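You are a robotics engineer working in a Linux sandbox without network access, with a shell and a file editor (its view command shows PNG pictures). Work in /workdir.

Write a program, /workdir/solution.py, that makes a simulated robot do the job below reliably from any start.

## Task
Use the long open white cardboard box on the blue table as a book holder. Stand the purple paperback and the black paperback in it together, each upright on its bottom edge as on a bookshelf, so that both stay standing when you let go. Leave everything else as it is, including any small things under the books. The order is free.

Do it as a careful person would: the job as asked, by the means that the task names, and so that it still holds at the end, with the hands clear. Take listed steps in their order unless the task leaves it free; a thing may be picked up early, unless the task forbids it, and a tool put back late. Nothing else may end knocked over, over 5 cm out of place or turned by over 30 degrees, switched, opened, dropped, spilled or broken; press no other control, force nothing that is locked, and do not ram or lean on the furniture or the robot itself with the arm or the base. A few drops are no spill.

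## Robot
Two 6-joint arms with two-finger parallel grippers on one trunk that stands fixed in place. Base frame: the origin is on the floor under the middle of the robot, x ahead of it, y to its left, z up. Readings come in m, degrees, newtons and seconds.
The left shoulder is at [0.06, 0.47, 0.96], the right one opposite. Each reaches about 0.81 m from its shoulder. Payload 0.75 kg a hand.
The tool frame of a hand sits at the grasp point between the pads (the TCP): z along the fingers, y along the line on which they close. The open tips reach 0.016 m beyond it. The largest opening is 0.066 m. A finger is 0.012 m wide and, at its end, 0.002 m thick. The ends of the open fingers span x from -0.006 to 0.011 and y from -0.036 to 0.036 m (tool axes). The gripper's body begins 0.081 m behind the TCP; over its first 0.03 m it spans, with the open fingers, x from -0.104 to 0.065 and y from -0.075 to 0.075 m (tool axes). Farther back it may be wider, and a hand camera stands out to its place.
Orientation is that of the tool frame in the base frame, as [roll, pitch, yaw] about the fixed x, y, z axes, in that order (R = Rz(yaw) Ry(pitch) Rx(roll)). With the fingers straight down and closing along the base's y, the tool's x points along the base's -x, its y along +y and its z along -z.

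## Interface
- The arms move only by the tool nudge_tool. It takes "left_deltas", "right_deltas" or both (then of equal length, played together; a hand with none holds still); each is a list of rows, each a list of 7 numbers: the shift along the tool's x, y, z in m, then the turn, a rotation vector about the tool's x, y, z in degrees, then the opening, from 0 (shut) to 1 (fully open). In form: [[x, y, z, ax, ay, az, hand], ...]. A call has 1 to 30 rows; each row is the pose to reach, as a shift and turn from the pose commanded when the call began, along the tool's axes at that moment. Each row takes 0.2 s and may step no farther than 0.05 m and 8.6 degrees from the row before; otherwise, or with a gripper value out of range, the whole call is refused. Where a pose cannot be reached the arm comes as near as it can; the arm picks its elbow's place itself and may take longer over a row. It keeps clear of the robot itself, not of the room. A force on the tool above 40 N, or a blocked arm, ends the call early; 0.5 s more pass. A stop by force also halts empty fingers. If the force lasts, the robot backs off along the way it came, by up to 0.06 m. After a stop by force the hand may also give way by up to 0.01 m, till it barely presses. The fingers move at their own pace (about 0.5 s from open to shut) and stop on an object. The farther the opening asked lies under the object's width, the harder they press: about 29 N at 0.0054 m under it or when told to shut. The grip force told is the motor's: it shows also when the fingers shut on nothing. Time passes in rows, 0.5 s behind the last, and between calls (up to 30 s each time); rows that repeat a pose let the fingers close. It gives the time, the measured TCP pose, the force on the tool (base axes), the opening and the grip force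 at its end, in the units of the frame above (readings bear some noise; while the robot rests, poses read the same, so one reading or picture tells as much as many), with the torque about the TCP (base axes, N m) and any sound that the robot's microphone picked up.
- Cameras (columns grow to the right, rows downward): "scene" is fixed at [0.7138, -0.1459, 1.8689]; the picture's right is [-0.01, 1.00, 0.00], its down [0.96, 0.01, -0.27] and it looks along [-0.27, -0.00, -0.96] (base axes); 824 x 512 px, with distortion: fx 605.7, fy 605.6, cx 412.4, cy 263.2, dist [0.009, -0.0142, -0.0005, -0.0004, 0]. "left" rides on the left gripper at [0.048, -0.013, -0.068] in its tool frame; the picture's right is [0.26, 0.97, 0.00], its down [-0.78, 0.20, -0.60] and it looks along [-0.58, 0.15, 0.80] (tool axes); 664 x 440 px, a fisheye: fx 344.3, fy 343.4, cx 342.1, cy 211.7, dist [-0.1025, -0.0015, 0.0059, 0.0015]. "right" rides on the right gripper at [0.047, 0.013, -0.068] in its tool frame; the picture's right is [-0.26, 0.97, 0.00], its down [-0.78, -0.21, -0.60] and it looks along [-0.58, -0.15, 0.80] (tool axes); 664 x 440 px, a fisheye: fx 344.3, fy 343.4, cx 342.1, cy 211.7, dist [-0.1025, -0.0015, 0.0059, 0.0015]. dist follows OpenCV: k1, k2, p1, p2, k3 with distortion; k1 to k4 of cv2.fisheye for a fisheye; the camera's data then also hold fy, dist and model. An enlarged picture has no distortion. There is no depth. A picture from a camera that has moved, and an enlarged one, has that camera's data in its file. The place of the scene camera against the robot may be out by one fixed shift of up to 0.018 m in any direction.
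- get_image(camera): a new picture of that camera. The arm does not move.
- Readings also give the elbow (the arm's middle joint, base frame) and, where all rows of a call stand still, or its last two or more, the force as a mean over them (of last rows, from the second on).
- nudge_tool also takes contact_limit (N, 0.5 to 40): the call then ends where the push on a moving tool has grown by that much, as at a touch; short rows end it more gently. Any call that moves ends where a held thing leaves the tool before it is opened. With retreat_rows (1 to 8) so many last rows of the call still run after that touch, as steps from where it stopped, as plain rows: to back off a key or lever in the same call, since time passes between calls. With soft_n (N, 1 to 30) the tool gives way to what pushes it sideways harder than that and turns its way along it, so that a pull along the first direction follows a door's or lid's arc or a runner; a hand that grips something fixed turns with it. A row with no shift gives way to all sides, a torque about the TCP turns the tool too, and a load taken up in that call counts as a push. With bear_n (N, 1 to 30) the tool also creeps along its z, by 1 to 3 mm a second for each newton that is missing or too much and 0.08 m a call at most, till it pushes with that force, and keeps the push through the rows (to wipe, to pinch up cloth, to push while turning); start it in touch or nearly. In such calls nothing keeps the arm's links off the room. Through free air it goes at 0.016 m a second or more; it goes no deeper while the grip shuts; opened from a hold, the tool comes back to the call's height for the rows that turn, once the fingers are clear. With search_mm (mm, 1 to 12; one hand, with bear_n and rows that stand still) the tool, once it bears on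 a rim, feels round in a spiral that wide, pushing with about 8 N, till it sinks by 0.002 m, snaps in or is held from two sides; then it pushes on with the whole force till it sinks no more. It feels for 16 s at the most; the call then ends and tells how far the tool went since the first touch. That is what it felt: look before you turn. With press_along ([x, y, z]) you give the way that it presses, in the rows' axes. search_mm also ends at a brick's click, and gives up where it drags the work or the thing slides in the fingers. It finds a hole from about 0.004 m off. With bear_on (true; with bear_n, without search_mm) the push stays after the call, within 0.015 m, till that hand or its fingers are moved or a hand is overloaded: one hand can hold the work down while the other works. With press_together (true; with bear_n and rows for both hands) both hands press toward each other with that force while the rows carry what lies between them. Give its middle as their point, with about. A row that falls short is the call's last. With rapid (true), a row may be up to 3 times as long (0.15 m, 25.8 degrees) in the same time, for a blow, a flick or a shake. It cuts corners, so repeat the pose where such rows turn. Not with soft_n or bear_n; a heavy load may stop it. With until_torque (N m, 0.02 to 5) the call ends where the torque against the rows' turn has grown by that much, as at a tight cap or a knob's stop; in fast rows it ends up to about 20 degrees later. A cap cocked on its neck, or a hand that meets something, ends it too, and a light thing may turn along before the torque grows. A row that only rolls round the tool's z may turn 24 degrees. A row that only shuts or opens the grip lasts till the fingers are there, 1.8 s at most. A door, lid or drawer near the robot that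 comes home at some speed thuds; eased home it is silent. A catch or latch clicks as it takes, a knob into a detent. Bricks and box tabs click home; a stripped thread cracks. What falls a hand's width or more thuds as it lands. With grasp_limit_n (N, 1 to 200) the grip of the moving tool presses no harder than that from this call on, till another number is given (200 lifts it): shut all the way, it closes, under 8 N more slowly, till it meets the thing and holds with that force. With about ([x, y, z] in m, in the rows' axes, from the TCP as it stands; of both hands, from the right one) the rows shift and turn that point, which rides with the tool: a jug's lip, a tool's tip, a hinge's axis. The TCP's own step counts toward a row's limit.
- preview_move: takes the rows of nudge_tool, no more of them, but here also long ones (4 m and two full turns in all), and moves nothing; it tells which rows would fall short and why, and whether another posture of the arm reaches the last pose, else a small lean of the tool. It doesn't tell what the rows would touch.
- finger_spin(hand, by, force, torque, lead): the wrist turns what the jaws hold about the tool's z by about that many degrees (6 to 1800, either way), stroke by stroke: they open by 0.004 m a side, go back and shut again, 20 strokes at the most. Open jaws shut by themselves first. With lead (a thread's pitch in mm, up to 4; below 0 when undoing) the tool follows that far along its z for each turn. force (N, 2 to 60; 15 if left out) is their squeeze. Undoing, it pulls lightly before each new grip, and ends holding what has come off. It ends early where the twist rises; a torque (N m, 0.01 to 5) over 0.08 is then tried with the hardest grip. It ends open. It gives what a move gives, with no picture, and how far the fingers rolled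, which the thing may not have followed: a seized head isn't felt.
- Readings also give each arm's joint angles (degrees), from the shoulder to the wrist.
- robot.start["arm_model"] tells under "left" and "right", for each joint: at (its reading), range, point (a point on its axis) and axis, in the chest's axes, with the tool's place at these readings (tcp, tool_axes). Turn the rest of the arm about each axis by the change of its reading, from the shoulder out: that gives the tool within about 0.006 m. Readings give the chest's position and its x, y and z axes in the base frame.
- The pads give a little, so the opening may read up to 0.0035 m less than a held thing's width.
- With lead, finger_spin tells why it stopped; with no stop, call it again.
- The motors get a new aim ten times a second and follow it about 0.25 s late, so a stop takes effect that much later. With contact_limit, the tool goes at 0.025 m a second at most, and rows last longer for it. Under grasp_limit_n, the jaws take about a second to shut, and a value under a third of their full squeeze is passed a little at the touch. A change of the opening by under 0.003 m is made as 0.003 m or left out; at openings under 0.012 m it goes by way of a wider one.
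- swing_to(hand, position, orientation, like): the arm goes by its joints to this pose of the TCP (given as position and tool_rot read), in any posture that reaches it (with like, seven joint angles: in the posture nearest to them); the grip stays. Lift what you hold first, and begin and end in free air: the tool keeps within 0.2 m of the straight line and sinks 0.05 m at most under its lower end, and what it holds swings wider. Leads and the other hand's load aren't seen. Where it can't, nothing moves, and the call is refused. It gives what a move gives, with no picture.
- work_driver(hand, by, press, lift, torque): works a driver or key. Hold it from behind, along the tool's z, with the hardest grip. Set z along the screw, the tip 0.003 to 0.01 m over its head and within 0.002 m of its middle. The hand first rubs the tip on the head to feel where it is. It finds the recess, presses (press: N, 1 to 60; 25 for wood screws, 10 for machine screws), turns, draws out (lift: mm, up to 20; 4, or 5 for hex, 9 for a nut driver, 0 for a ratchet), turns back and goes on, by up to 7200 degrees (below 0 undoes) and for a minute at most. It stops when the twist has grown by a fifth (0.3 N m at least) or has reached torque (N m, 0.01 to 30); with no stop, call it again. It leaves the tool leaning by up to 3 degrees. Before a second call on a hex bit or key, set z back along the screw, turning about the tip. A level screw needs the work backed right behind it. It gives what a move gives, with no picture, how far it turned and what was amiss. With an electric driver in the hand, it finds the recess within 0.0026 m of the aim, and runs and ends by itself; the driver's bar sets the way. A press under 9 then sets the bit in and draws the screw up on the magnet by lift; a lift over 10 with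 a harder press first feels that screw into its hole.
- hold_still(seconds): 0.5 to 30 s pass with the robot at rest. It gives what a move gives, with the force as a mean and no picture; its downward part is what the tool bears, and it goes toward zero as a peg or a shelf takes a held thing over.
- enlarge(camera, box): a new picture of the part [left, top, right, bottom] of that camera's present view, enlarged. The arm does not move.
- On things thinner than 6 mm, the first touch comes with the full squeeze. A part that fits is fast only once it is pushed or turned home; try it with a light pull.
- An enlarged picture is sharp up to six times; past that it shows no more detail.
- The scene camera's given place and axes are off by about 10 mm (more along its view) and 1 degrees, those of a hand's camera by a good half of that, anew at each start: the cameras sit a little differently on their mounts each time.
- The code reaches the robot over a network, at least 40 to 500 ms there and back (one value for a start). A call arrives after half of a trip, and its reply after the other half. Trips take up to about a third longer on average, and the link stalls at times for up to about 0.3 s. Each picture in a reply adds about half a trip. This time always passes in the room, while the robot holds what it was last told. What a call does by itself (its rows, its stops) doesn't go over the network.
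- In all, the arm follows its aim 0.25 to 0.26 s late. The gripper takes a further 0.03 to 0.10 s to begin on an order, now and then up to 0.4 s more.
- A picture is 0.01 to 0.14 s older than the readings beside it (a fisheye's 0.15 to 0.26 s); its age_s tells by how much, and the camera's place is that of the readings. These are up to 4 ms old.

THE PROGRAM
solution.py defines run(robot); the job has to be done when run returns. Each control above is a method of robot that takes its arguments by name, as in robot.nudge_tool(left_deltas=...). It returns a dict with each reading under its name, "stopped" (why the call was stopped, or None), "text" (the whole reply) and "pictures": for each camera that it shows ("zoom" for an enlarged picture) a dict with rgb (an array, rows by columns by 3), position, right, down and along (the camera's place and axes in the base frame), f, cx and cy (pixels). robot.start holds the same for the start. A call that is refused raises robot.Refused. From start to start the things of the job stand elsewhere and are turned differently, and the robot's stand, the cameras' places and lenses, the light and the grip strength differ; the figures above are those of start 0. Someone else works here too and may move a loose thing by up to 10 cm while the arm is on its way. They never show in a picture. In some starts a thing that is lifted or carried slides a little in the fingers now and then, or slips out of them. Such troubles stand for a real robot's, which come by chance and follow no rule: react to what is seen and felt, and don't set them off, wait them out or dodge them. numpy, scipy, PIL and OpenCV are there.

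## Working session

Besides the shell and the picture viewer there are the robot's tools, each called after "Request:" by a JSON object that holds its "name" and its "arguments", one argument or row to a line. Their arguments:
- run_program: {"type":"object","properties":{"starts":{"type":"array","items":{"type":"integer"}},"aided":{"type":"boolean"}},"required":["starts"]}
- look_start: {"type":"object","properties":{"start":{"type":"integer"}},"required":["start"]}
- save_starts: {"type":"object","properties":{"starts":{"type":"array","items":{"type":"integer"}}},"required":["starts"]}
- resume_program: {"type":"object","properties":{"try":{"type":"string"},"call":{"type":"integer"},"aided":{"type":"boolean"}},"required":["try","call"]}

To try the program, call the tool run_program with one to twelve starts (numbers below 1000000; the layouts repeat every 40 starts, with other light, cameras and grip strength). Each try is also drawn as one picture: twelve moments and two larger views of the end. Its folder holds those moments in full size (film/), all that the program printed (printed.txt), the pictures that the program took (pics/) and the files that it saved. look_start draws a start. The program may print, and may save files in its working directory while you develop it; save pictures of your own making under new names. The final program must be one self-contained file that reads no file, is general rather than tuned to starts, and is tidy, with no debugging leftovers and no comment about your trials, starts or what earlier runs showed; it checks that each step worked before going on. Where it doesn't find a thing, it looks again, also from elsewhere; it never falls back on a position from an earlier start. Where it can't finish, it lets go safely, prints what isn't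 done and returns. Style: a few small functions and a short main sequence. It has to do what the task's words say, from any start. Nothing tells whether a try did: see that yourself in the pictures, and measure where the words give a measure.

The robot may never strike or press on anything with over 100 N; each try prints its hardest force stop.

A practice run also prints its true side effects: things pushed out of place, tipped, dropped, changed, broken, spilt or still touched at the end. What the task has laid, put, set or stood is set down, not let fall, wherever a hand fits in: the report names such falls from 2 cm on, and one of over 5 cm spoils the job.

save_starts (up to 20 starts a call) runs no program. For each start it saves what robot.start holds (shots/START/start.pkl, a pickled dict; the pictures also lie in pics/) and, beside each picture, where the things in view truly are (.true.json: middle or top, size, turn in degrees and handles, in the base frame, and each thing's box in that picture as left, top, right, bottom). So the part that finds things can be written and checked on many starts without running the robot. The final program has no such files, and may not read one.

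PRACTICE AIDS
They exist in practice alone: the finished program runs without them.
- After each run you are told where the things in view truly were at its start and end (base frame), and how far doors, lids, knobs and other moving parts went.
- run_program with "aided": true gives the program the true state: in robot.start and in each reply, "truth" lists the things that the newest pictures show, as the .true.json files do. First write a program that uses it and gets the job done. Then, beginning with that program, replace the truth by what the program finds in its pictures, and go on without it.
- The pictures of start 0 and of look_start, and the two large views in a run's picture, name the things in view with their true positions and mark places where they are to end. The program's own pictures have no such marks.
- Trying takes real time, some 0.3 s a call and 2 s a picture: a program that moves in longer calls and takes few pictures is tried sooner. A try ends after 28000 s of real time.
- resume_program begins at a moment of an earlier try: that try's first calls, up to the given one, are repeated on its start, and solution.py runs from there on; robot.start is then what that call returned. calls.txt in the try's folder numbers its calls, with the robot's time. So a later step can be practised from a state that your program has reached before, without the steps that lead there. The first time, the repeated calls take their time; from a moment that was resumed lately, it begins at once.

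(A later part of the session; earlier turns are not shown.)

```bash
cd /workdir/dev; cat p2_level.py p3_arm.py p4_plan.py
```

```text
def rays_of(view, pixels):
    """Unit rays, in the base frame, through pixels of a picture without fisheye."""
    data = view.data
    matrix = np.array([[data["f"], 0, data["cx"]], [0, data.get("fy", data["f"]), data["cy"]], [0, 0, 1]])
    flat = cv2.undistortPoints(pixels.reshape(-1, 1, 2).astype(float), matrix, data.get("dist"))[:, 0]
    rays = np.column_stack([flat, np.ones(len(flat))]) @ view.camera[:3, :3].T
    return rays / np.linalg.norm(rays, axis=1, keepdims=True)


def levelling(view):
    """The small turn of a camera that makes the room's straight lines run level and square."""
    grey = cv2.cvtColor(view.rgb, cv2.COLOR_RGB2GRAY)
    lines = cv2.createLineSegmentDetector(cv2.LSD_REFINE_STD, 1.0, 0.6, 1.0).detect(grey)[0].reshape(-1, 2, 2)
    lengths = np.linalg.norm(lines[:, 0] - lines[:, 1], axis=1)
    lines, lengths = lines[lengths > 25], lengths[lengths > 25]
    planes = np.cross(rays_of(view, lines[:, 0]), rays_of(view, lines[:, 1]))
    planes /= np.linalg.norm(planes, axis=1, keepdims=True)
    doubts = 0.05 + 10 / lengths
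    turn = np.zeros(3)
    for slack in (3, 2, 1.5, 1, 0.7, 0.5, 0.3, 0.2, 0.1, 0, 0, 0):
        turned = planes @ pose(turn=turn)[:3, :3].T
        axes = np.eye(3)[np.abs(turned[:, :2]).argmin(1)]
        errors, slopes = np.degrees((turned * axes).sum(1)), np.cross(turned, axes)
        weighted = slopes.T * (1 + (errors / (2 * doubts + slack)) ** 2) ** -2 / doubts ** 2
        turn -= np.linalg.solve(weighted @ slopes + np.eye(3), weighted @ errors + turn)
    return pose(turn=turn)[:3, :3]




# ---------------------------------------------------------------- the arms

class Trouble(Exception):
    """A step that did not work."""


def block(low, high):
    return np.array(list(itertools.product(*zip(low, high))), float)


def fingers(width):
    """Corners of both fingers, in the tool frame, at that opening."""
    one = np.vstack([block((-0.006, 0.001, 0.017), (0.01, 0.006, 0.017)), block((-0.033, 0.008, -0.08), (0.028, 0.04, -0.055))])
    return [(one + (0, width / 2, 0)) * (1, sign, 1) for sign in (1, -1)]


PALM = [block((-0.03, -0.075, -0.125), (0.025, 0.075, -0.081)), block((-0.115, -0.022, -0.135), (-0.02, 0.022, -0.08)),
        block((0.02, -0.025, -0.1), (0.062, 0.025, -0.056)), block((-0.03, -0.03, -0.24), (0.03, 0.03, -0.125))]
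BOOK_CORNERS = block(-BOOK / 2, BOOK / 2)
BOX_CORNERS = block(BOX * (-0.5, -0.5, 0), BOX * (0.5, 0.5, 1))


def hand_parts(tool, width):
    return [place(tool, part) for part in PALM + fingers(width)]


def filled(parts):
    """The corners of convex parts and the points midway between them."""
    return np.unique(np.vstack([((p[:, None] + p) / 2).reshape(-1, 3) for p in parts]).round(3), axis=0)


HAND_POINTS = filled([*PALM, block((-0.006, -0.04, -0.06), (0.011, 0.04, 0.016))])


def between(start, end, step=0.02, angle=4.0):
    """Poses on the straight way from start to end, without the start."""
    distance, turn = apart(start, end)
    shares = np.linspace(0, 1, 1 + int(np.ceil(max(distance / step, turn / angle, 1))))[1:]
    change = inv(start) @ end
    return moved(start, np.outer(shares, [*change[:3, 3], *turn_of(change)]))


class Arm:
    """One arm: its readings, its kinematics and its moves."""

    LINKS, BEND = (0.3059, 0.3, 0.1997), 11.31
    LOW, HIGH = np.array([[-175, -104, 2, -175, -105, -175], [175, 70, 178, 175, 126, 175]])

    def __init__(self, robot, side, readings):
        self.robot, self.side, self.readings = robot, side, readings
        self.sign = 1 if side == "left" else -1
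        self.shoulder = np.array([0.06, 0.47 * self.sign, 0.96])
        self.mirror = np.array([-self.sign, 1, 1, -self.sign, 1, -self.sign])
        self.opening, self.mounting, self.camera = 1.0, np.eye(4), None
        self.load, self.slant, self.held, self.since = None, None, None, 0

    @property
    def tool(self):
        turn = Rotation.from_euler("xyz", self.readings[self.side + "_tool_rot"], degrees=True)
        return pose(self.readings[self.side + "_position"], turn.as_rotvec(degrees=True))

    @property
    def joints(self):
        return np.delete(self.readings[self.side + "_joint angles"], 2)

    @property
    def width(self):
        return self.readings[self.side + "_gripper_width"]

    def points(self, joints):
        """Points on the hand, the forearm and the held book for each row of joint angles."""
        tools, elbows = self.forward(joints)
        local = np.vstack([HAND_POINTS, place(self.held, filled([BOOK_CORNERS]))]) if self.load else HAND_POINTS
        wrists = tools[:, :3, 3] - self.LINKS[2] * tools[:, :3, 2]
        return np.concatenate([place(tools, local), np.linspace(elbows, wrists, 8, axis=1)], 1)

    def parts(self):
        """The hand, the forearm and the held book as convex parts."""
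        forearm = self.points(self.joints)[0, -8:, None] + block((-0.04,) * 3, (0.04,) * 3)
        book = [place(self.tool @ self.held, BOOK_CORNERS)] if self.load else []
        return [*hand_parts(self.tool, self.width), forearm.reshape(-1, 3), *book]

    def forward(self, joints):
        """The tool's pose and the elbow's place for each row of joint angles."""
        q = np.atleast_2d(joints) * self.mirror
        upper = Rotation.from_euler("ZY", q[:, :2] + (0, self.BEND), degrees=True)
        fore = Rotation.from_euler("ZY", np.column_stack([q[:, 0], q[:, 1] + q[:, 2]]), degrees=True)
        hand = fore * Rotation.from_euler("ZYZ", q[:, 3:], degrees=True)
        elbows = self.shoulder + upper.apply(self.LINKS[0] * UP)
        tools = np.tile(np.eye(4), (len(q), 1, 1))
        tools[:, :3, :3] = hand.as_matrix()
        tools[:, :3, 3] = elbows + fore.apply(self.LINKS[1] * UP) + hand.apply(self.LINKS[2] * UP)
        return tools, elbows

    def inverse(self, tools, flip):
        """Joint angles for each tool pose, with the wrist bent one way or the other."""
        upper, fore, hand = self.LINKS
        x, y, z = (tools[:, :3, 3] - hand * tools[:, :3, 2] - self.shoulder).T
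        elbow = np.arccos(np.clip((x * x + y * y + z * z - upper ** 2 - fore ** 2) / (2 * upper * fore), -1, 1))
        lean = np.arctan2(np.hypot(x, y), z) - np.arctan2(fore * np.sin(elbow), upper + fore * np.cos(elbow))
        waist = np.arctan2(y, x)
        m = Rotation.from_euler("ZY", np.column_stack([waist, lean + elbow])).inv().as_matrix() @ tools[:, :3, :3]
        wrist = (np.arctan2(flip * m[:, 1, 2], flip * m[:, 0, 2]), flip * np.arccos(np.clip(m[:, 2, 2], -1, 1)),
                 np.arctan2(flip * m[:, 2, 1], -flip * m[:, 2, 0]))
        angles = np.degrees(np.column_stack([waist, lean, elbow, *wrist]))
        return (angles + (0, -self.BEND, self.BEND, 0, 0, 0)) * self.mirror

    def postures(self, stations):
        """Both ways to pass straight through these poses: the strain and the first joint angles.

        The strain grows toward the joints' limits, full stretch and a straight wrist; 1 is as much as is safe.
        """
        tools = np.concatenate([stations[:1], *map(between, stations, stations[1:])])
        for flip in (1, -1):
            q = self.inverse(tools, flip)
            room = np.minimum(q - self.LOW, self.HIGH - q).min()
            jump = np.abs(np.diff(q, axis=0)).max(initial=0)
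            yield max(0, (75 - q[:, 2].min()) / 36, (25 - room) / 20, jump / 40, (25 - np.abs(q[:, 4]).min()) / 20), q[0]

    def posture(self, stations, like=None):
        """The strain and first joint angles of the way that is easy and near to the given angles."""
        like = self.joints if like is None else like
        return min(self.postures(stations), key=lambda way: way[0] ** 4 + np.abs(way[1] - like).sum() / 1500)

    def view(self):
        """A new picture of the hand's camera."""
        view = View(self.robot.get_image(camera=self.side)["pictures"][self.side], self.mounting)
        for finger in fingers(self.width):
            view.hide(place(self.tool, finger))
        return view

    def calibrate(self):
        """Find how the hand's camera sits on its mount from where it shows the open fingers."""
        view = View(self.robot.get_image(camera=self.side)["pictures"][self.side])
        tool, share, _ = fit(view, FINGERS_SHAPE, self.tool, doubt_of(0.005, 0.3), 2.5)
        if share > 0.5:
            self.mounting = inv(view.camera) @ self.tool @ inv(tool) @ view.camera
        self.camera = inv(self.tool) @ view.camera @ self.mounting

    def call(self, control, **arguments):
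        """Run one control of the robot; a stop is a Trouble."""
        reply = getattr(self.robot, control)(**arguments)
        self.readings.update(reply)
        if reply["stopped"]:
            raise Trouble(f"the {self.side} arm stopped: {reply['stopped']}")

    def shift(self, target, step=0.02):
        """Move straight by as much as the target lies from the tool."""
        start = self.tool
        way = between(start, target, step)
        for first in range(0, len(way), 30):
            steps = inv(way[first - 1] if first else start) @ way[first:first + 30]
            rows = [[*s[:3, 3].tolist(), *turn_of(s).tolist(), self.opening] for s in steps]
            self.call("nudge_tool", **{self.side + "_deltas": rows})

    def go(self, target, step=0.02, tries=6):
        """Move straight to the target, and again for what the soft joints fell short.

        Near full stretch the joints' friction alone can read as a force, so one stop is borne.
        """
        stops = 0
        for _ in range(tries):
            try:
                self.shift(target, step)
            except Trouble:
                stops += 1
                if stops > 1:
                    raise
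            distance, angle = apart(self.tool, target)
            if distance < 0.0025 and angle < 0.8:
                return

    def lower(self, seconds):
        """Creep straight down for that long, or till what is held rests on something."""
        self.call("nudge_tool", bear_n=3, press_along=(-UP @ self.tool[:3, :3]).tolist(),
                  **{self.side + "_deltas": [[0, 0, 0, 0, 0, 0, self.opening]] * round(5 * seconds)})

    def set_down(self):
        for _ in range(4):
            height = self.tool[2, 3]
            self.lower(3)
            if height - self.tool[2, 3] < 0.006:
                return

    def set_fingers(self, opening, rows=3):
        openings = np.linspace(self.opening, opening, rows + 1)[1:].tolist()
        self.opening = opening
        self.call("nudge_tool", **{self.side + "_deltas": [[0, 0, 0, 0, 0, 0, o] for o in [*openings, opening]]})

    def grips(self):
        return abs(self.width - BOOK[2]) < 0.005

    def check_grip(self):
        if not self.grips():
            raise Trouble(f"the {self.side} hand does not hold the book")

    def let_go(self):
        """Open the fingers slowly and draw them back along themselves."""
        self.set_fingers(max(self.opening, 0.8), 8)
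        self.load = None
        self.go(backed(self.tool, 0.08), 0.01, 1)
        self.set_fingers(1.0, 1)

    def swing(self, joints):
        tool = self.forward(joints)[0][0]
        self.call("swing_to", hand=self.side, position=tool[:3, 3].tolist(), like=np.insert(joints, 2, 0).tolist(),
                  orientation=Rotation.from_matrix(tool[:3, :3]).as_euler("xyz", degrees=True).tolist())

    def travel(self, stations, obstacles, like=None):
        """Swing through free air to the first of these poses, in a posture that suits them all."""
        goal = self.posture(stations, like)[1]
        if np.abs(goal - self.joints).max() < 5:
            return
        for step in (35, 20, 12, 8):
            way = self.route(self.joints, goal, cKDTree(obstacles))
            gone = np.append(0, np.abs(np.diff(way, axis=0)).max(1).cumsum())
            with contextlib.suppress(self.robot.Refused):
                for mark in np.linspace(0, gone[-1], 2 + int(gone[-1] / step))[1:]:
                    self.swing(np.array([np.interp(mark, gone, angles) for angles in way.T]))
                return
        raise Trouble(f"the {self.side} arm cannot swing to its place")

    def lever(self, joints):
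        """For each row of joint angles, the lever with which the held book's weight turns it between the pads."""
        if not self.load:
            return np.zeros(len(joints))
        tools = self.forward(joints)[0]
        return np.abs(tools[:, 2, :3] @ np.cross(self.held[:3, 3] - 0.008 * UP, (0, 1, 0)))

    def crowding(self, ways, obstacles):
        """For each way, how much too low or too near to the obstacles it comes, beyond what its ends do."""
        points = self.points(ways.reshape(-1, 6))
        nearest = obstacles.query(points, distance_upper_bound=0.07)[0]
        room = np.minimum(points[..., 2] - FREE_AIR, nearest - 0.07).min(1).reshape(ways.shape[:2]).T
        return np.maximum(0, np.minimum(0, np.linspace(room[0], room[-1], len(room))) - 0.005 - room).max(0)

    def route(self, start, goal, obstacles):
        """A short way in joint angles that stays high and clear, and on which a held book hangs well."""
        line = np.linspace(start, goal, 21)
        waves, best = np.sin(np.outer(np.linspace(0, np.pi, len(line)), (1, 2))), np.zeros((2, 6))
        for spread in (0, 1, 0.7, 0.5, 0.3, 0.2):
            sizes = np.linspace(0, spread, 100 if spread else 1)[:, None, None]
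            bends = best + sizes * RANDOM.normal(size=(len(sizes), 2, 6)) * np.outer((1, 0.5), (15, 25, 25, 45, 40, 45))
            ways = np.clip(line + waves @ bends, np.minimum(line, self.LOW + (10, 10, 35, 10, 10, 10)), np.maximum(line, self.HIGH - 10))
            crowding = self.crowding(ways, obstacles)
            twist = np.maximum(0, self.lever(ways.reshape(-1, 6)).reshape(ways.shape[:2]).max(1) - 0.03)
            lengths = np.linalg.norm(np.diff(ways, axis=1) * (2, 2, 2, 1, 1, 1), axis=2).sum(1)
            choice = np.argmin(lengths / 1e4 + twist + 10 * crowding + (crowding > 0))
            best = bends[choice]
            if not spread and crowding[0] == twist[0] == 0:
                break
        if crowding[choice] > 0:
            raise Trouble(f"no free way for the {self.side} arm")
        return ways[choice]


# ---------------------------------------------------------------- grips and plans

def grip(arm, slant):
    """The tool in a book's frame, slanting in over one top corner, with a finger on each cover."""
    cos, sin = np.cos(np.radians(slant)), np.sin(np.radians(slant))
    along = np.array([cos, -arm.sign * sin, 0])
    tips = np.array([0.026 - BOOK[0] / 2, 0.02 * arm.sign, 0])
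    return frame(tips - 0.016 * along, along, (sin, arm.sign * cos, 0))


def dipped(tool, angle):
    """The tool with its fingers pointing lower by that angle."""
    axis = np.cross(UP, tool[:3, 2])
    return tool @ pose(turn=angle * (axis / np.linalg.norm(axis)) @ tool[:3, :3])


def overlooking(book, hold):
    """The tool's pose from which its camera shows the whole of a lying book."""
    tool = dipped(book @ hold @ pose(turn=(0, 20, 0)), 36)
    tool[:3, 3] = book[:3, 3] - tool[:3, :3] @ (-0.11, 0, 0.15) + 0.035 * UP
    return tool


def taking_stations(book, hold):
    """Tool poses for a lying book: above it, looking at its corner, before it, round it, and lifted."""
    tool = raised(dipped(book @ hold, 5), 0.007)
    looking = raised(tool @ pose((0.03, 0, -0.085)), 0.05)
    return [raised(looking, 0.06), looking, tool @ pose((0.012, 0, -0.055)), tool, raised(tool, 0.17)]


def standing_at(box, along, across, way, arm):
    """An upright book in the box, for an arm that reaches in along way times the box's x."""
    return box @ frame((along, across, FLOOR + BOOK[0] / 2), (0, way * arm.sign, 0), -UP)


def placing_stations(goal, hold):
    """Tool poses for standing a book: high up, short of the box, over it, in it, drawn back and clear."""
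    tool = goal @ hold
    back = -tool[:3, 2] * (1, 1, 0) / np.linalg.norm(tool[:2, 2])
    short, away = pose(0.1 * back + 0.22 * UP) @ tool, backed(tool, 0.08)
    return [pose(0.04 * (back + UP)) @ short, short, raised(tool, 0.115), tool, away, pose(0.04 * back + 0.09 * UP) @ away]


def watching(arm, target, azimuth):
    """The tool's pose from which its camera looks at the target from that side, slightly downward."""
    along = pose(turn=(0, 0, azimuth))[:3, :3] @ (0.33, 0, -0.12)
    return frame(target - along, along, np.cross(UP, along)) @ inv(arm.camera)


def viewpoint(watcher, holder, goal, standing):
    """The pose from which the free hand best sees a book go to its goal."""
    target, stations = goal[:3, 3] + 0.07 * UP, placing_stations(goal, inv(holder.held))
    flip = np.sign(holder.posture(stations)[1][4])
    busy = cKDTree(holder.points(holder.inverse(np.array(stations), flip)).reshape(-1, 3))

    def cost(azimuth):
        strain, joints = watcher.posture([watching(watcher, target, azimuth)], np.zeros(6))
        crowding = max(0, 0.12 - busy.query(watcher.points(joints)[0])[0].min())
        slant = abs((azimuth - heading(stations[0][:3, 2]) + 180) % 360 - 180)
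        behind = sum(np.cos(np.radians(azimuth - heading(goal[:3, 3] - book[:3, 3]))) > 0.3 for book in standing)
        return strain ** 4 + 30 * crowding + min(abs(slant - 50) + 10, abs(slant - 140)) / 100 + 0.3 * behind

    return watching(watcher, target, min(range(-180, 180, 10), key=lambda a: cost(a) + RANDOM.uniform(0, 0.05)))


Move = collections.namedtuple("Move", "cost joints arm slant slot")
Plan = collections.namedtuple("Plan", "cost take stand")


def slots_beside(other=None):
    """Places (along, across, way) in the box, beside the book that stands there at (along, across) if any.

    The second book stays nearer to its hand than the first, so that the fingers have room to open.
    """
    if other is None:
        return list(itertools.product((-0.018, 0, 0.018), (LANE, -LANE), (1, -1)))
    across = np.clip(other[1] - np.sign(other[1]) * 2 * LANE, -LANE - 0.004, LANE + 0.004)
    return [(other[0] - STAGGER * way, across, way) for way in (1, -1) if other[0] * way > -0.01]


def ways_to_take(arms, book, solids):
    for arm, slant in itertools.product(arms, SLANTS):
        stations = taking_stations(book, grip(arm, slant))
        hand = place(np.array(stations), HAND_POINTS)
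        blocked = any((Delaunay(solid).find_simplex(hand) >= 0).any() for solid in solids)
        for strain, joints in arm.postures(stations):
            yield Move(strain ** 4 + 3 * blocked + abs(slant - 55) / 300, joints, arm, slant, None)


def ways_to_stand(arms, box, slots):
    for arm, slant, slot in itertools.product(arms, SLANTS, slots):
        for strain, joints in arm.postures(placing_stations(standing_at(box, *slot, arm), grip(arm, slant))):
            yield Move(strain ** 4 + (slot[0] / 0.09) ** 2 + abs(slant - 55) / 300, joints, arm, slant, slot)


def best_plan(takes, stands):
    """The easiest pair of a way to take a book and a way to stand it, with a handover if need be."""
    def cost(take, stand):
        if take.arm is stand.arm:
            return np.abs(take.joints - stand.joints).sum() / 1500 + 99 * (take.slant != stand.slant)
        return 1 + abs(take.joints[3]) / 1500 + 99 * (min(take.slant, stand.slant) < 45 or take.slant + stand.slant < 105)

    return min((Plan(take.cost + stand.cost + cost(take, stand), take, stand) for take, stand in itertools.product(takes, stands)),
               key=lambda plan: plan.cost)


def first_of_two(arms, box, takes, orders):
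    """Which book to stand first, and how, so that the other is easy as well."""
    options = []
    for slot in slots_beside():
        now, later = (list(ways_to_stand(arms, box, slots)) for slots in ([slot], slots_beside(slot)))
        for one, other in orders:
            first, second = best_plan(takes[one], now), best_plan(takes[other], later)
            hiding = place(inv(box), second.stand.arm.shoulder * (1, -1, 1))[1] * slot[1] > 0
            options.append((first.cost + second.cost + 0.2 * hiding, one, first))
    return min(options, key=lambda option: option[0])[1:]
```

```bash
cd /workdir/dev; cat p5_job.py dbg.py; cat build.sh show.py tr.sh sumr.sh
```

```text
# ---------------------------------------------------------------- looking

class Overhead:
    """The fixed camera above the table."""

    def __init__(self, robot):
        self.robot, self.whole = robot, View(robot.get_image(camera="scene")["pictures"]["scene"])
        self.correction = pose()
        self.correction[:3, :3] = levelling(self.whole)

    def view(self, points=None):
        """A new picture: the whole scene, or enlarged round the given points."""
        if points is None:
            view = View(self.robot.get_image(camera="scene")["pictures"]["scene"])
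        else:
            pixels, size = self.whole.pixels(points), self.whole.rgb.shape[1::-1]
            box = np.clip([pixels.min(0) - 35, pixels.max(0) + 35], 0, size).astype(int)
            view = View(self.robot.enlarge(camera="scene", box=box.ravel().tolist())["pictures"]["zoom"])
        view.camera[:3, :3] = self.correction[:3, :3] @ view.camera[:3, :3]
        view.camera[:3, 3] += self.correction[:3, 3]
        return view


ON_TABLE = doubt_of(np.array([0.008, 0.008, 0.012]), np.array([0.3, 0.3, 3]))
FILLINGS = {"box": lambda blue, purple, bright: (1 - blue) * (1 - purple) * (0.5 + 0.5 * bright),
            "purple": lambda blue, purple, bright: 0.4 * (1 - blue) + purple,
            "black": lambda blue, purple, bright: (1 - blue) * (1 - purple)}


def candidates(view, name, size, height):
    image, covered = table_map(view, height)
    return rectangles(image, covered, size, FILLINGS[name](*colours(image)))


def find_box(view, last=None, standing=()):
    """The box with these books in it, or None; once it is known, only near to where it was and turned much alike."""
    places = candidates(view, "box", BOX, TABLE + BOX[2] / 2)
    guesses = [(pose((x, y, TABLE), (0, 0, angle)), merit) for merit, x, y, angle in places]
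    if last is not None:
        near = [(frame(guess[:3, 3], UP, guess[:3, 0] * (guess[:3, 0] @ last[:3, 0])), 0) for guess, _ in guesses
                if apart(guess, last)[0] < 0.15]
        guesses = [(last, 0.1), *near]
    fits = [(fit_box(view, guess, ON_TABLE, [place(guess @ book, BOOK_CORNERS) for book in standing], 500), merit)
            for guess, merit in guesses[:4]]
    box, _ = max(fits, key=lambda found: found[0].share + 0.3 * found[1], default=(None, 0))
    return frame(box.pose[:3, 3], UP, box.pose[:3, 0]) if box and box.share > 0.4 else None


def find_book(view, name, others):
    """A book that lies cover up anywhere but where the other things are, or None.

    Where glare hides the picture on its cover, its top edge is taken to be the one toward the robot.
    """
    places = [p for p in candidates(view, name, BOOK, TABLE + 0.08)
              if all(np.hypot(*(other[:2, 3] - p[1:3])) > 0.09 for other in others)][:3]
    fits = [(fit(view, BOOK_SHAPE, pose((x, y, TABLE + 0.08), (0, 0, angle + flip)), ON_TABLE, 1.0, 200), merit)
            for merit, x, y, angle in places for flip in (0, 180)]
    book, _ = max(fits, key=lambda found: found[0].share + found[1] + 0.07 * found[0].pose[0, 0], default=(None, 0))
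    return frame(book.pose[:3, 3], UP, book.pose[:3, 0]) if book and book.share > 0.35 else None


def see_close(arm, guess, shift, turn):
    """A book's pose as the arm's own camera sees it."""
    book = fit(arm.view(), BOOK_SHAPE, guess, doubt_of(shift, turn), 2.5, 500 + int(1.5e5 * shift))
    if book.share < 0.62:
        raise Trouble(f"the {arm.side} hand's camera does not show the book where it should be")
    return book.pose


class Watch:
    """Two views of the box and what goes into it: from above, and from the side by the free hand."""

    MISMATCH = doubt_of(np.array([0.002, 0.007, 0.007]), 0.4)

    def __init__(self, overhead, arm, box, standing):
        self.overhead, self.arm = overhead, arm
        self.region = place(box, block((-0.2, -0.08, 0), (0.2, 0.08, 0.38)))
        self.books = [place(box @ book, BOOK_CORNERS) for book in standing]
        above = fit_box(overhead.view(self.region), box, doubt_of(np.array([0.004, 0.004, 0.002]), np.array([0.2, 0.2, 1.5])),
                        self.books + arm.parts(), 300)
        self.box, view = frame(above.pose[:3, 3], UP, above.pose[:3, 0]), arm.view()
        beside = fit_box(view, self.box, doubt_of(0.02, 3), self.books, 2500)
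        if above.share < 0.45 or beside.share < 0.5 or apart(box, self.box)[0] > 0.008:
            raise Trouble("the box is not where it was")
        self.camera, self.box_seen = self.box @ inv(beside.pose) @ view.camera, beside.pose

    def see(self, guess, shift, turn, hold=None):
        """The pose of a book over or in the box; hold is the tool in its frame while it is held."""
        side, top = self.arm.view(), self.overhead.view(self.region)
        self.check_box(side, guess)
        side.camera, doubt = self.camera, doubt_of(shift, turn)

        def hiding(book):
            return [*self.books, place(self.box, BOX_CORNERS), *([] if hold is None else hand_parts(book @ hold, BOOK[2]))]

        def both(start, doubt):
            shape = unhidden(side, BOOK_SHAPE, start, hiding(start))
            beside = fit(side, shape, start, doubt, 1.5, 500 + int(1e5 * shift))
            return beside, fit_upright(top, beside.pose, beside.doubt + self.MISMATCH, hiding(beside.pose))

        hint = fit_upright(top, guess, doubt, hiding(guess))
        beside, above = max(both(guess, doubt), both(hint.pose, hint.doubt + self.MISMATCH + doubt / 4),
                            key=lambda fits: fits[0].share + fits[1].share)
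        if beside.share < 0.5:
            raise Trouble("the book is not to be seen at the box")
        if above.share < 0.3:
            return beside.pose
        self.camera = pose(above.pose[:3, 3] - beside.pose[:3, 3]) @ self.camera
        return above.pose

    def check_box(self, side, book):
        as_seen = self.box_seen @ inv(self.box)
        parts = [place(as_seen, part) for part in [*self.books, place(book, BOOK_CORNERS)]]
        if fit_box(side, self.box_seen, doubt_of(0.0015, 0.3), parts, 30).share < 0.4:
            raise Trouble("the box has moved")


def lean(book):
    """By how many degrees an upright book leans toward one of its covers."""
    return abs(np.degrees(np.arcsin(book[2, 2])))


# ---------------------------------------------------------------- the steps

class Job:
    """What is known of the table, and the steps that change it."""

    def __init__(self, robot):
        readings = dict(robot.start)
        self.robot, self.arms = robot, [Arm(robot, side, readings) for side in ("left", "right")]
        self.overhead, self.box = None, None
        self.lying, self.standing = {}, {}

    def other(self, arm):
        return self.arms[arm is self.arms[0]]

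    def holders(self):
        return [arm for arm in self.arms if arm.load]

    def travel(self, arm, stations, like=None):
        """Swing an arm to the first station, clear of the other arm and the standing books."""
        books = [place(self.box @ book, filled([BOOK_CORNERS])) for book in self.standing.values()]
        arm.travel(stations, np.vstack([self.other(arm).points(self.other(arm).joints)[0], *books]), like)

    def park(self, arm):
        """Bring a hand to its own side, out of the overhead view; a held book lies level there."""
        empty = frame((0.3, 0.56 * arm.sign, 1.12), -UP, (-1, 0, 0))
        self.travel(arm, [pose((0.52, 0.38 * arm.sign, 1.03)) @ inv(arm.held) if arm.load else empty])

    def search(self, find, what):
        """Look for a thing from above, then again, then with the camera of each free hand."""
        for arm in [None, None, *(arm for arm in self.arms if not arm.load)]:
            if arm:
                self.travel(arm, [frame((0.42, 0.2 * arm.sign, 1.25), (0.3, -0.2 * arm.sign, -1), (0, -1, 0)) @ inv(arm.camera)])
            found = find(arm.view() if arm else self.overhead.view())
            if arm:
                self.park(arm)
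            if found is not None:
                return found
        raise Trouble(f"{what} is not to be seen")

    def survey(self):
        """With both hands out of the way, find the box and, unless one is held, the books."""
        for arm in sorted(self.arms, key=lambda arm: arm.load is not None):
            self.park(arm)
            if arm.camera is None:
                arm.calibrate()
        self.overhead = self.overhead or Overhead(self.robot)
        box = self.search(lambda view: find_box(view, self.box, self.standing.values()), "the box")
        self.overhead.correction[2, 3] += TABLE - box[2, 3]
        self.box = raised(box, TABLE - box[2, 3])
        if self.standing:
            self.check_standing()
        if not self.holders():
            self.lying = {}
            for name in (name for name in NAMES if name not in self.standing):
                others = [self.box, *self.lying.values()]
                self.lying[name] = self.search(lambda view: find_book(view, name, others), f"the {name} book")

    def check_standing(self):
        """Keep as standing only the books whose tops still show where they were left."""
        books = {name: self.box @ book for name, book in self.standing.items()}
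        view = self.overhead.view(place(self.box, BOX_CORNERS * (1, 1, 2.6)))
        for name, book in books.items():
            parts = [place(self.box, BOX_CORNERS), *(place(b, BOOK_CORNERS) for b in books.values() if b is not book)]
            seen = fit_upright(view, book, doubt_of(np.array([0.003, 0.008, 0.004]), np.array([2, 0.3, 0.3])), parts)
            if seen.share < 0.3:
                del self.standing[name]

    def plan(self):
        """The next book and the way to bring it into the box."""
        solids = [place(self.box, BOX_CORNERS * 1.15), *(place(self.box @ b, BOOK_CORNERS * 1.5) for b in self.standing.values())]
        takes = {name: list(ways_to_take(self.arms, book, solids)) for name, book in self.lying.items()}
        held = {arm.load: [Move(0, np.zeros(6), arm, arm.slant, None)] for arm in self.holders()}
        takes = {**held, **takes, **held}
        if len(takes) == 2:
            return first_of_two(self.arms, self.box, takes, list(itertools.permutations(takes))[:2 - len(held)])
        name, = takes
        slots = slots_beside(*(book[:2, 3] for book in self.standing.values()))
        return name, best_plan(takes[name], ways_to_stand(self.arms, self.box, slots))

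    def grasp(self, name, book, move):
        """Find a level book with the hand's camera and shut the fingers on its top corner."""
        arm, hold = move.arm, grip(move.arm, move.slant)
        like = arm.posture(taking_stations(book, hold), move.joints)[1]
        self.travel(arm, [overlooking(book, hold)], like)
        book = see_close(arm, book, 0.025, 4)
        self.travel(arm, taking_stations(book, hold), like)
        for station, shift, turn in ((1, 0.013, 3), (2, 0.005, 1.5), (3, 0.004, 1)):
            arm.go(taking_stations(book, hold)[station], 0.015, 3)
            book = see_close(arm, book, shift, turn)
        if apart(arm.tool, taking_stations(book, hold)[3])[0] > 0.004:
            arm.go(taking_stations(book, hold)[3], 0.01, 3)
        arm.load, arm.slant, arm.held, arm.since = name, move.slant, inv(hold), arm.readings["time_s"]
        arm.set_fingers(0.0, 5)
        arm.check_grip()

    def take(self, name, move):
        self.grasp(name, self.lying[name], move)
        move.arm.go(raised(move.arm.tool, 0.17), tries=1)
        move.arm.check_grip()

    def hand_over(self, giver, move):
        """Hold the book level between the arms, where the other hand takes its second top corner."""
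        book = pose((0.55, 0, 1.03))
        tool = book @ inv(giver.held)
        self.travel(giver, [tool, backed(tool, 0.08)])
        giver.go(tool, tries=3)
        self.grasp(giver.load, book, move)
        giver.let_go()
        move.arm.check_grip()
        self.park(giver)

    def fetch(self, name, plan):
        """Get the book into the hand that is to stand it."""
        if not self.holders():
            self.take(name, plan.take)
        if plan.stand.arm is not plan.take.arm:
            self.hand_over(plan.take.arm, plan.stand)

    def stand(self, move):
        """Bring the held book over its place, lower it till it rests, let go and see that it stands."""
        arm, watcher, name, hold = move.arm, self.other(move.arm), move.arm.load, grip(move.arm, move.slant)
        goal, standing = standing_at(self.box, *move.slot, arm), list(self.standing.values())
        self.travel(watcher, [viewpoint(watcher, arm, goal, [self.box @ book for book in standing])])
        watch = Watch(self.overhead, watcher, self.box, standing)
        self.box = watch.box
        goal = standing_at(self.box, *move.slot, arm)
        self.travel(arm, placing_stations(goal, hold))
        arm.go(placing_stations(goal, hold)[1], tries=1)
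        lower_in(arm, watch, goal, hold)
        arm.let_go()
        arm.go(placing_stations(goal, inv(arm.held))[-1], tries=1)
        book = watch.see(goal, 0.008, 2.5)
        if lean(book) > 4:
            raise Trouble(f"the {name} book does not stand upright")
        self.standing[name] = inv(self.box) @ book

    def draw_back(self):
        """After a step that failed: keep a book that is still held, and get both hands up and clear."""
        for arm in self.holders():
            arm.set_fingers(0.0, 2)
        holder = min((arm for arm in self.holders() if arm.grips()), key=lambda arm: arm.since, default=None)
        for arm in sorted(self.arms, key=lambda arm: arm is holder):
            if arm is not holder:
                arm.let_go()
            arm.go(raised(arm.tool, np.clip(1.08 - arm.tool[2, 3], 0.01, 0.2)), tries=1)


def lower_in(arm, watch, goal, hold):
    """Steer the held book, by what the watch sees, until it rests upright at its goal."""
    def measure(shift=0.008, turn=2.5):
        arm.check_grip()
        book = watch.see(arm.tool @ arm.held, shift, turn, hold)
        arm.held = inv(arm.tool) @ book
        return book

    def steer(target, near, tries):
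        for _ in range(tries):
            arm.go(target @ inv(arm.held), 0.015, 3)
            off = inv(target) @ measure()
            if np.all(np.abs(off[:3, 3]) < near) and np.linalg.norm(turn_of(off)) < 2.5:
                return
        if np.any(np.abs(off[:3, 3]) > 2 * np.array(near)):
            raise Trouble("the book cannot be brought over its place")

    measure(0.02, 4)
    short, over = (station @ inv(hold) for station in placing_stations(goal, hold)[1:3])
    steer(short, (0.02, 0.02, 0.01), 3)
    steer(over, (0.012, 0.007, 0.005), 4)
    arm.lower(4.4)
    book = measure()
    for _ in range(3):
        if lean(book) > 2 or np.any(np.abs((inv(goal) @ book)[1:3, 3]) > (0.012, 0.005)):
            steer(raised(goal, max(book[2, 3] - goal[2, 3], 0.022)), (0.02, 0.012, 0.005), 2)
        arm.set_down()
        book = measure()
        if book[2, 3] - goal[2, 3] > BOX[2] / 2:
            raise Trouble("the book has caught on something")
        if lean(book) < 3.5:
            return
    raise Trouble("the book does not come to rest upright")


def run(robot):
    warnings.simplefilter("ignore")
    job = Job(robot)
    for _ in range(ROUNDS):
        try:
            job.survey()
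            if len(job.standing) == len(NAMES):
                print("Both books stand in the box.")
                return
            name, plan = job.plan()
            if plan.stand.arm.load:
                job.stand(plan.stand)
            else:
                job.fetch(name, plan)
        except (Trouble, robot.Refused) as trouble:
            print(f"Trouble: {trouble}.")
            with contextlib.suppress(Trouble, robot.Refused):
                job.draw_back()
    print("Not done:", ", ".join(f"the {name} book does not stand in the box" for name in NAMES if name not in job.standing))


# ---- development only
import pickle as _pk, sys as _sys, traceback as _tb
np.set_printoptions(suppress=True, linewidth=220, precision=3)
_LOG=[];_ST={'truth':None,'n':0,'readings':None}
def _tr(truth):
    return ' '.join('%s%s y%d t%d f%.3f'%(t['name'][:3],np.array(t['centre']),t['yaw'],t['tilt'],t['foot_top_z'][0]) for t in (truth or []) if t['name'] in('paperback','tissue box'))
class _Spy:
    def __init__(s,robot): s._r=robot;s.start=robot.start;s.Refused=robot.Refused
    def __getattr__(s,name):
        f=getattr(s._r,name)
        def g(**kw):
            try: r=f(**kw);_ST['n']+=1
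            except s.Refused as e: print('REFUSED after #%d'%_ST['n'],e,np.round(kw.get('like',0)));print('refused after',_ST['n'],file=_ST['out']);raise
            if r.get('pictures'):
                _ST['truth']=r.get('truth')
                for p in r['pictures'].values(): p['call']=_ST['n']
                print('#%d %s %s'%(_ST['n'],kw.get('camera'),_tr(r.get('truth'))))
            else:
                k=kw.get('hand') or ('left' if 'left_deltas' in kw else 'right');_ST['readings']={a:b for a,b in r.items() if a not in('text','pictures')}
                who='<'.join(x.name for x in _tb.extract_stack()[-6:-2][::-1])
                extra=[l for l in r['text'].split('\n') if not l.startswith(('time_s','left_','right_','chest')) and 'joints allow' not in l and l.strip()]
                print('   #%d t%.0f %s %s p%s q%s F%s w%.4f %s %s'%(_ST['n'],r['time_s'],k[0],who,np.array(r[k+'_position']),np.round(np.delete(r[k+'_joint angles'],2)).astype(int),np.round(r[k+'_ft_force']).astype(int),r[k+'_gripper_width'],r['stopped'] or '',extra or ''))
            return r
        return g
_fit=fit
def fit(view,shape,guess,spread,*a,**kw):
    res=_fit(view,shape,guess,spread,*a,**kw);p,share=res[:2]
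    st=[x.name for x in _tb.extract_stack()];who='<'.join(st[-2:-4:-1])
    if 'find_box' in st or 'find_book' in st or (who=='fit_box<check_box' and share>0.55): return res
    d=inv(guess)@p;kind='fing' if shape is FINGERS_SHAPE else 'box' if shape[0][:,2].max()>0.05 else 'book'
    ax=p[:3,0] if abs(p[2,0])>0.7 else p[:3,2]
    print('      fit %s %s share %.2f n%d at %s h%.1f lean(y,z) %s step %s %s'%(who,kind,share,shape.shape[1],p[:3,3],heading(p[:,1] if abs(p[2,0])>0.7 else p[:,0]),np.degrees(p[2,1:3] if abs(p[2,0])>0.7 else p[2,:2]).round(1),(d[:3,3]*1000).round(),turn_of(d).round(1)))
    _LOG.append(dict(who=who,kind=kind,data={k:v for k,v in view.data.items() if k!='rgb'},jpg=cv2.imencode('.png',view.rgb)[1] if not _LOG or _LOG[-1]['data'].get('call')!=view.data.get('call') else None,camera=view.camera.copy(),hidden=np.packbits(view.hidden),shape=shape,guess=guess,spread=spread,pose=p,share=share,truth=_ST['truth'],readings=_ST['readings']))
    return res
def _wrap(owner,name,show):
    f=getattr(owner,name)
    def g(*a,**kw):
        r=f(*a,**kw);show(r,*a);return r
    setattr(owner,name,g)
_wrap(Job,'plan',lambda r,job:print('PLAN',r[0],r[1].take.arm.side,r[1].take.slant,r[1].stand.arm.side,r[1].stand.slant,np.array(r[1].stand.slot),round(r[1].cost,2)))
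_wrap(Job,'survey',lambda r,job:print('SURVEY box',job.box[:3,3],round(heading(job.box[:,0])),{k:(v[:3,3],round(heading(v[:,0]))) for k,v in job.lying.items()},{k:v[:3,3] for k,v in job.standing.items()}))
def _seen(r,w,*a):
    T=_ST['truth'] or [];tb=[t for t in T if t['name']=='tissue box'];est=inv(w.box)@r;msg=''
    if tb: _ST['tb']=tb[0]
    bs=[t for t in T if t['name']=='paperback']
    if bs and 'tb' in _ST:
        tbox=pose((*_ST['tb']['centre'][:2],0.72),(0,0,_ST['tb']['yaw']))
        if tbox[:3,0]@w.box[:3,0]<0: tbox=tbox@pose(turn=(0,0,180))
        t=min(bs,key=lambda t:np.linalg.norm(place(inv(tbox),np.array(t['centre']))-est[:3,3]))
        msg='err %s true tilt %d foot %.0f'%(((est[:3,3]-place(inv(tbox),np.array(t['centre'])))*1000).round(),t['tilt'],(t['foot_top_z'][0]-.723)*1000)
    print('SEEN #%d at %s lean %s %s'%(_ST['n'],(est[:3,3]*1000).round(),np.degrees(est[2,1:3]).round(1),msg))
_wrap(Watch,'see',_seen)
_draw=Job.draw_back
def _d(job):
    print('TROUBLE #%d'%_ST['n'],_sys.exc_info()[1]);print('TROUBLE #%d'%_ST['n'],str(_sys.exc_info()[1])[:130],'<'.join(x.name for x in _tb.extract_tb(_sys.exc_info()[2])[:0:-1]),file=_ST['out']);job.robot.get_image(camera='scene');_draw(job)
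Job.draw_back=_d
_run=run
def run(robot):
    out=_ST['out']=_sys.stdout;_sys.stdout=f=open('trace.txt','w')
    try: _run(_Spy(robot))
    except Exception as e: _tb.print_exc(file=f);print(repr(e)[:200],'<'.join(x.name for x in _tb.extract_tb(e.__traceback__)[::-1]),file=out)
    f.close();print(open('trace.txt').read().split('\n')[-2][:100],file=out);_sys.stdout=out
    _pk.dump(_LOG,open('log.pkl','wb'))
cd /workdir/dev
cat p0_head.py p1_see.py p2_level.py p3_arm.py p4_plan.py p5_job.py > lib.py
if [ "$1" = final ]; then cp lib.py ../solution.py; else cat lib.py dbg.py > ../solution.py; fi
python3 -m py_compile ../solution.py && wc -l ../solution.py
import sys,glob,pickle
from lib import *
from mont import mont
def load(run):
    n,s=run.split('.');d='/workdir/runs/%03d_start%s'%(int(n),s);L=pickle.load(open(d+'/log.pkl','rb'))
    for e in L:
        if e['jpg'] is not None: rgb=cv2.imdecode(e['jpg'],1)
        v=View(dict(e['data'],rgb=rgb));v.camera=e['camera'];v.hidden=np.unpackbits(e['hidden'])[:rgb.shape[0]*rgb.shape[1]].reshape(rgb.shape[:2]);e['view']=v
    return L
def overlay(im,v,shape,p,col,r=1):
    off,dist,sl,seen=match(v,shape,p[None]);paired=dist<7;seen=seen>0;px=v.pixels(place(p,shape[0]))
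    for q,ok in zip(px[seen[0]],(paired[0]&(np.abs(off[0])<3))[seen[0]]):
        cv2.circle(im,tuple(np.int32(q*16)),int(16*r*1.5),col if ok else (0,0,255),-1,cv2.LINE_AA,4)
def picture(v):
    im=(255*(v.rgb[...,::-1]/255.)**0.8).astype(np.uint8).copy()
    cs,_=cv2.findContours(v.hidden,cv2.RETR_LIST,cv2.CHAIN_APPROX_SIMPLE);cv2.drawContours(im,cs,-1,(255,255,0),1)
    return im
if __name__=='__main__':
    ims={}
    for spec in sys.argv[3:]:
        run,*sel=spec.split(':');L=load(run);sel=[int(x) for x in sel[0].split(',')] if sel else None
        for e in L:
            c=e['data'].get('call',0)
            if sel and c not in sel: continue
            if (run,c) not in ims:
                ims[run,c]=picture(e['view']);cv2.putText(ims[run,c],'%s #%d %.2f'%(run,c,e['share']),(5,22),0,0.8,(0,255,255),2)
            overlay(ims[run,c],e['view'],e['shape'],e['pose'],(0,255,0) if e['kind']=='book' else (0,220,255))
    w=int(sys.argv[2]);mont(list(ims.values()),'/workdir/view/a.png',int(sys.argv[1]),w,int(w*0.665))
# usage: tr.sh RUN START FROM TO
d=$(printf "/workdir/runs/%03d_start%s" $1 $2)
awk -v a=$3 -v b=$4 '{ if (match($0,/^ *#[0-9]+/)) { n=substr($0,RSTART,RLENGTH); gsub(/[ #]/,"",n); n+=0 } if (n>=a && n<=b) print }' $d/trace.txt | sed 's/<run//g; s/shift<go</go</; s/  */ /g; s/\[ /[/g; s/ \]/]/g; s/lean(y,z)/lean/; s/ book share//' | cut -c1-${5:-190}
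# usage: sumr.sh RUN : per-start digest
for d in /workdir/runs/$(printf %03d $1)_start*; do echo "== $d"; grep -E "PLAN|TROUBLE|REFUSED" $d/trace.txt | cut -c1-150; done
```

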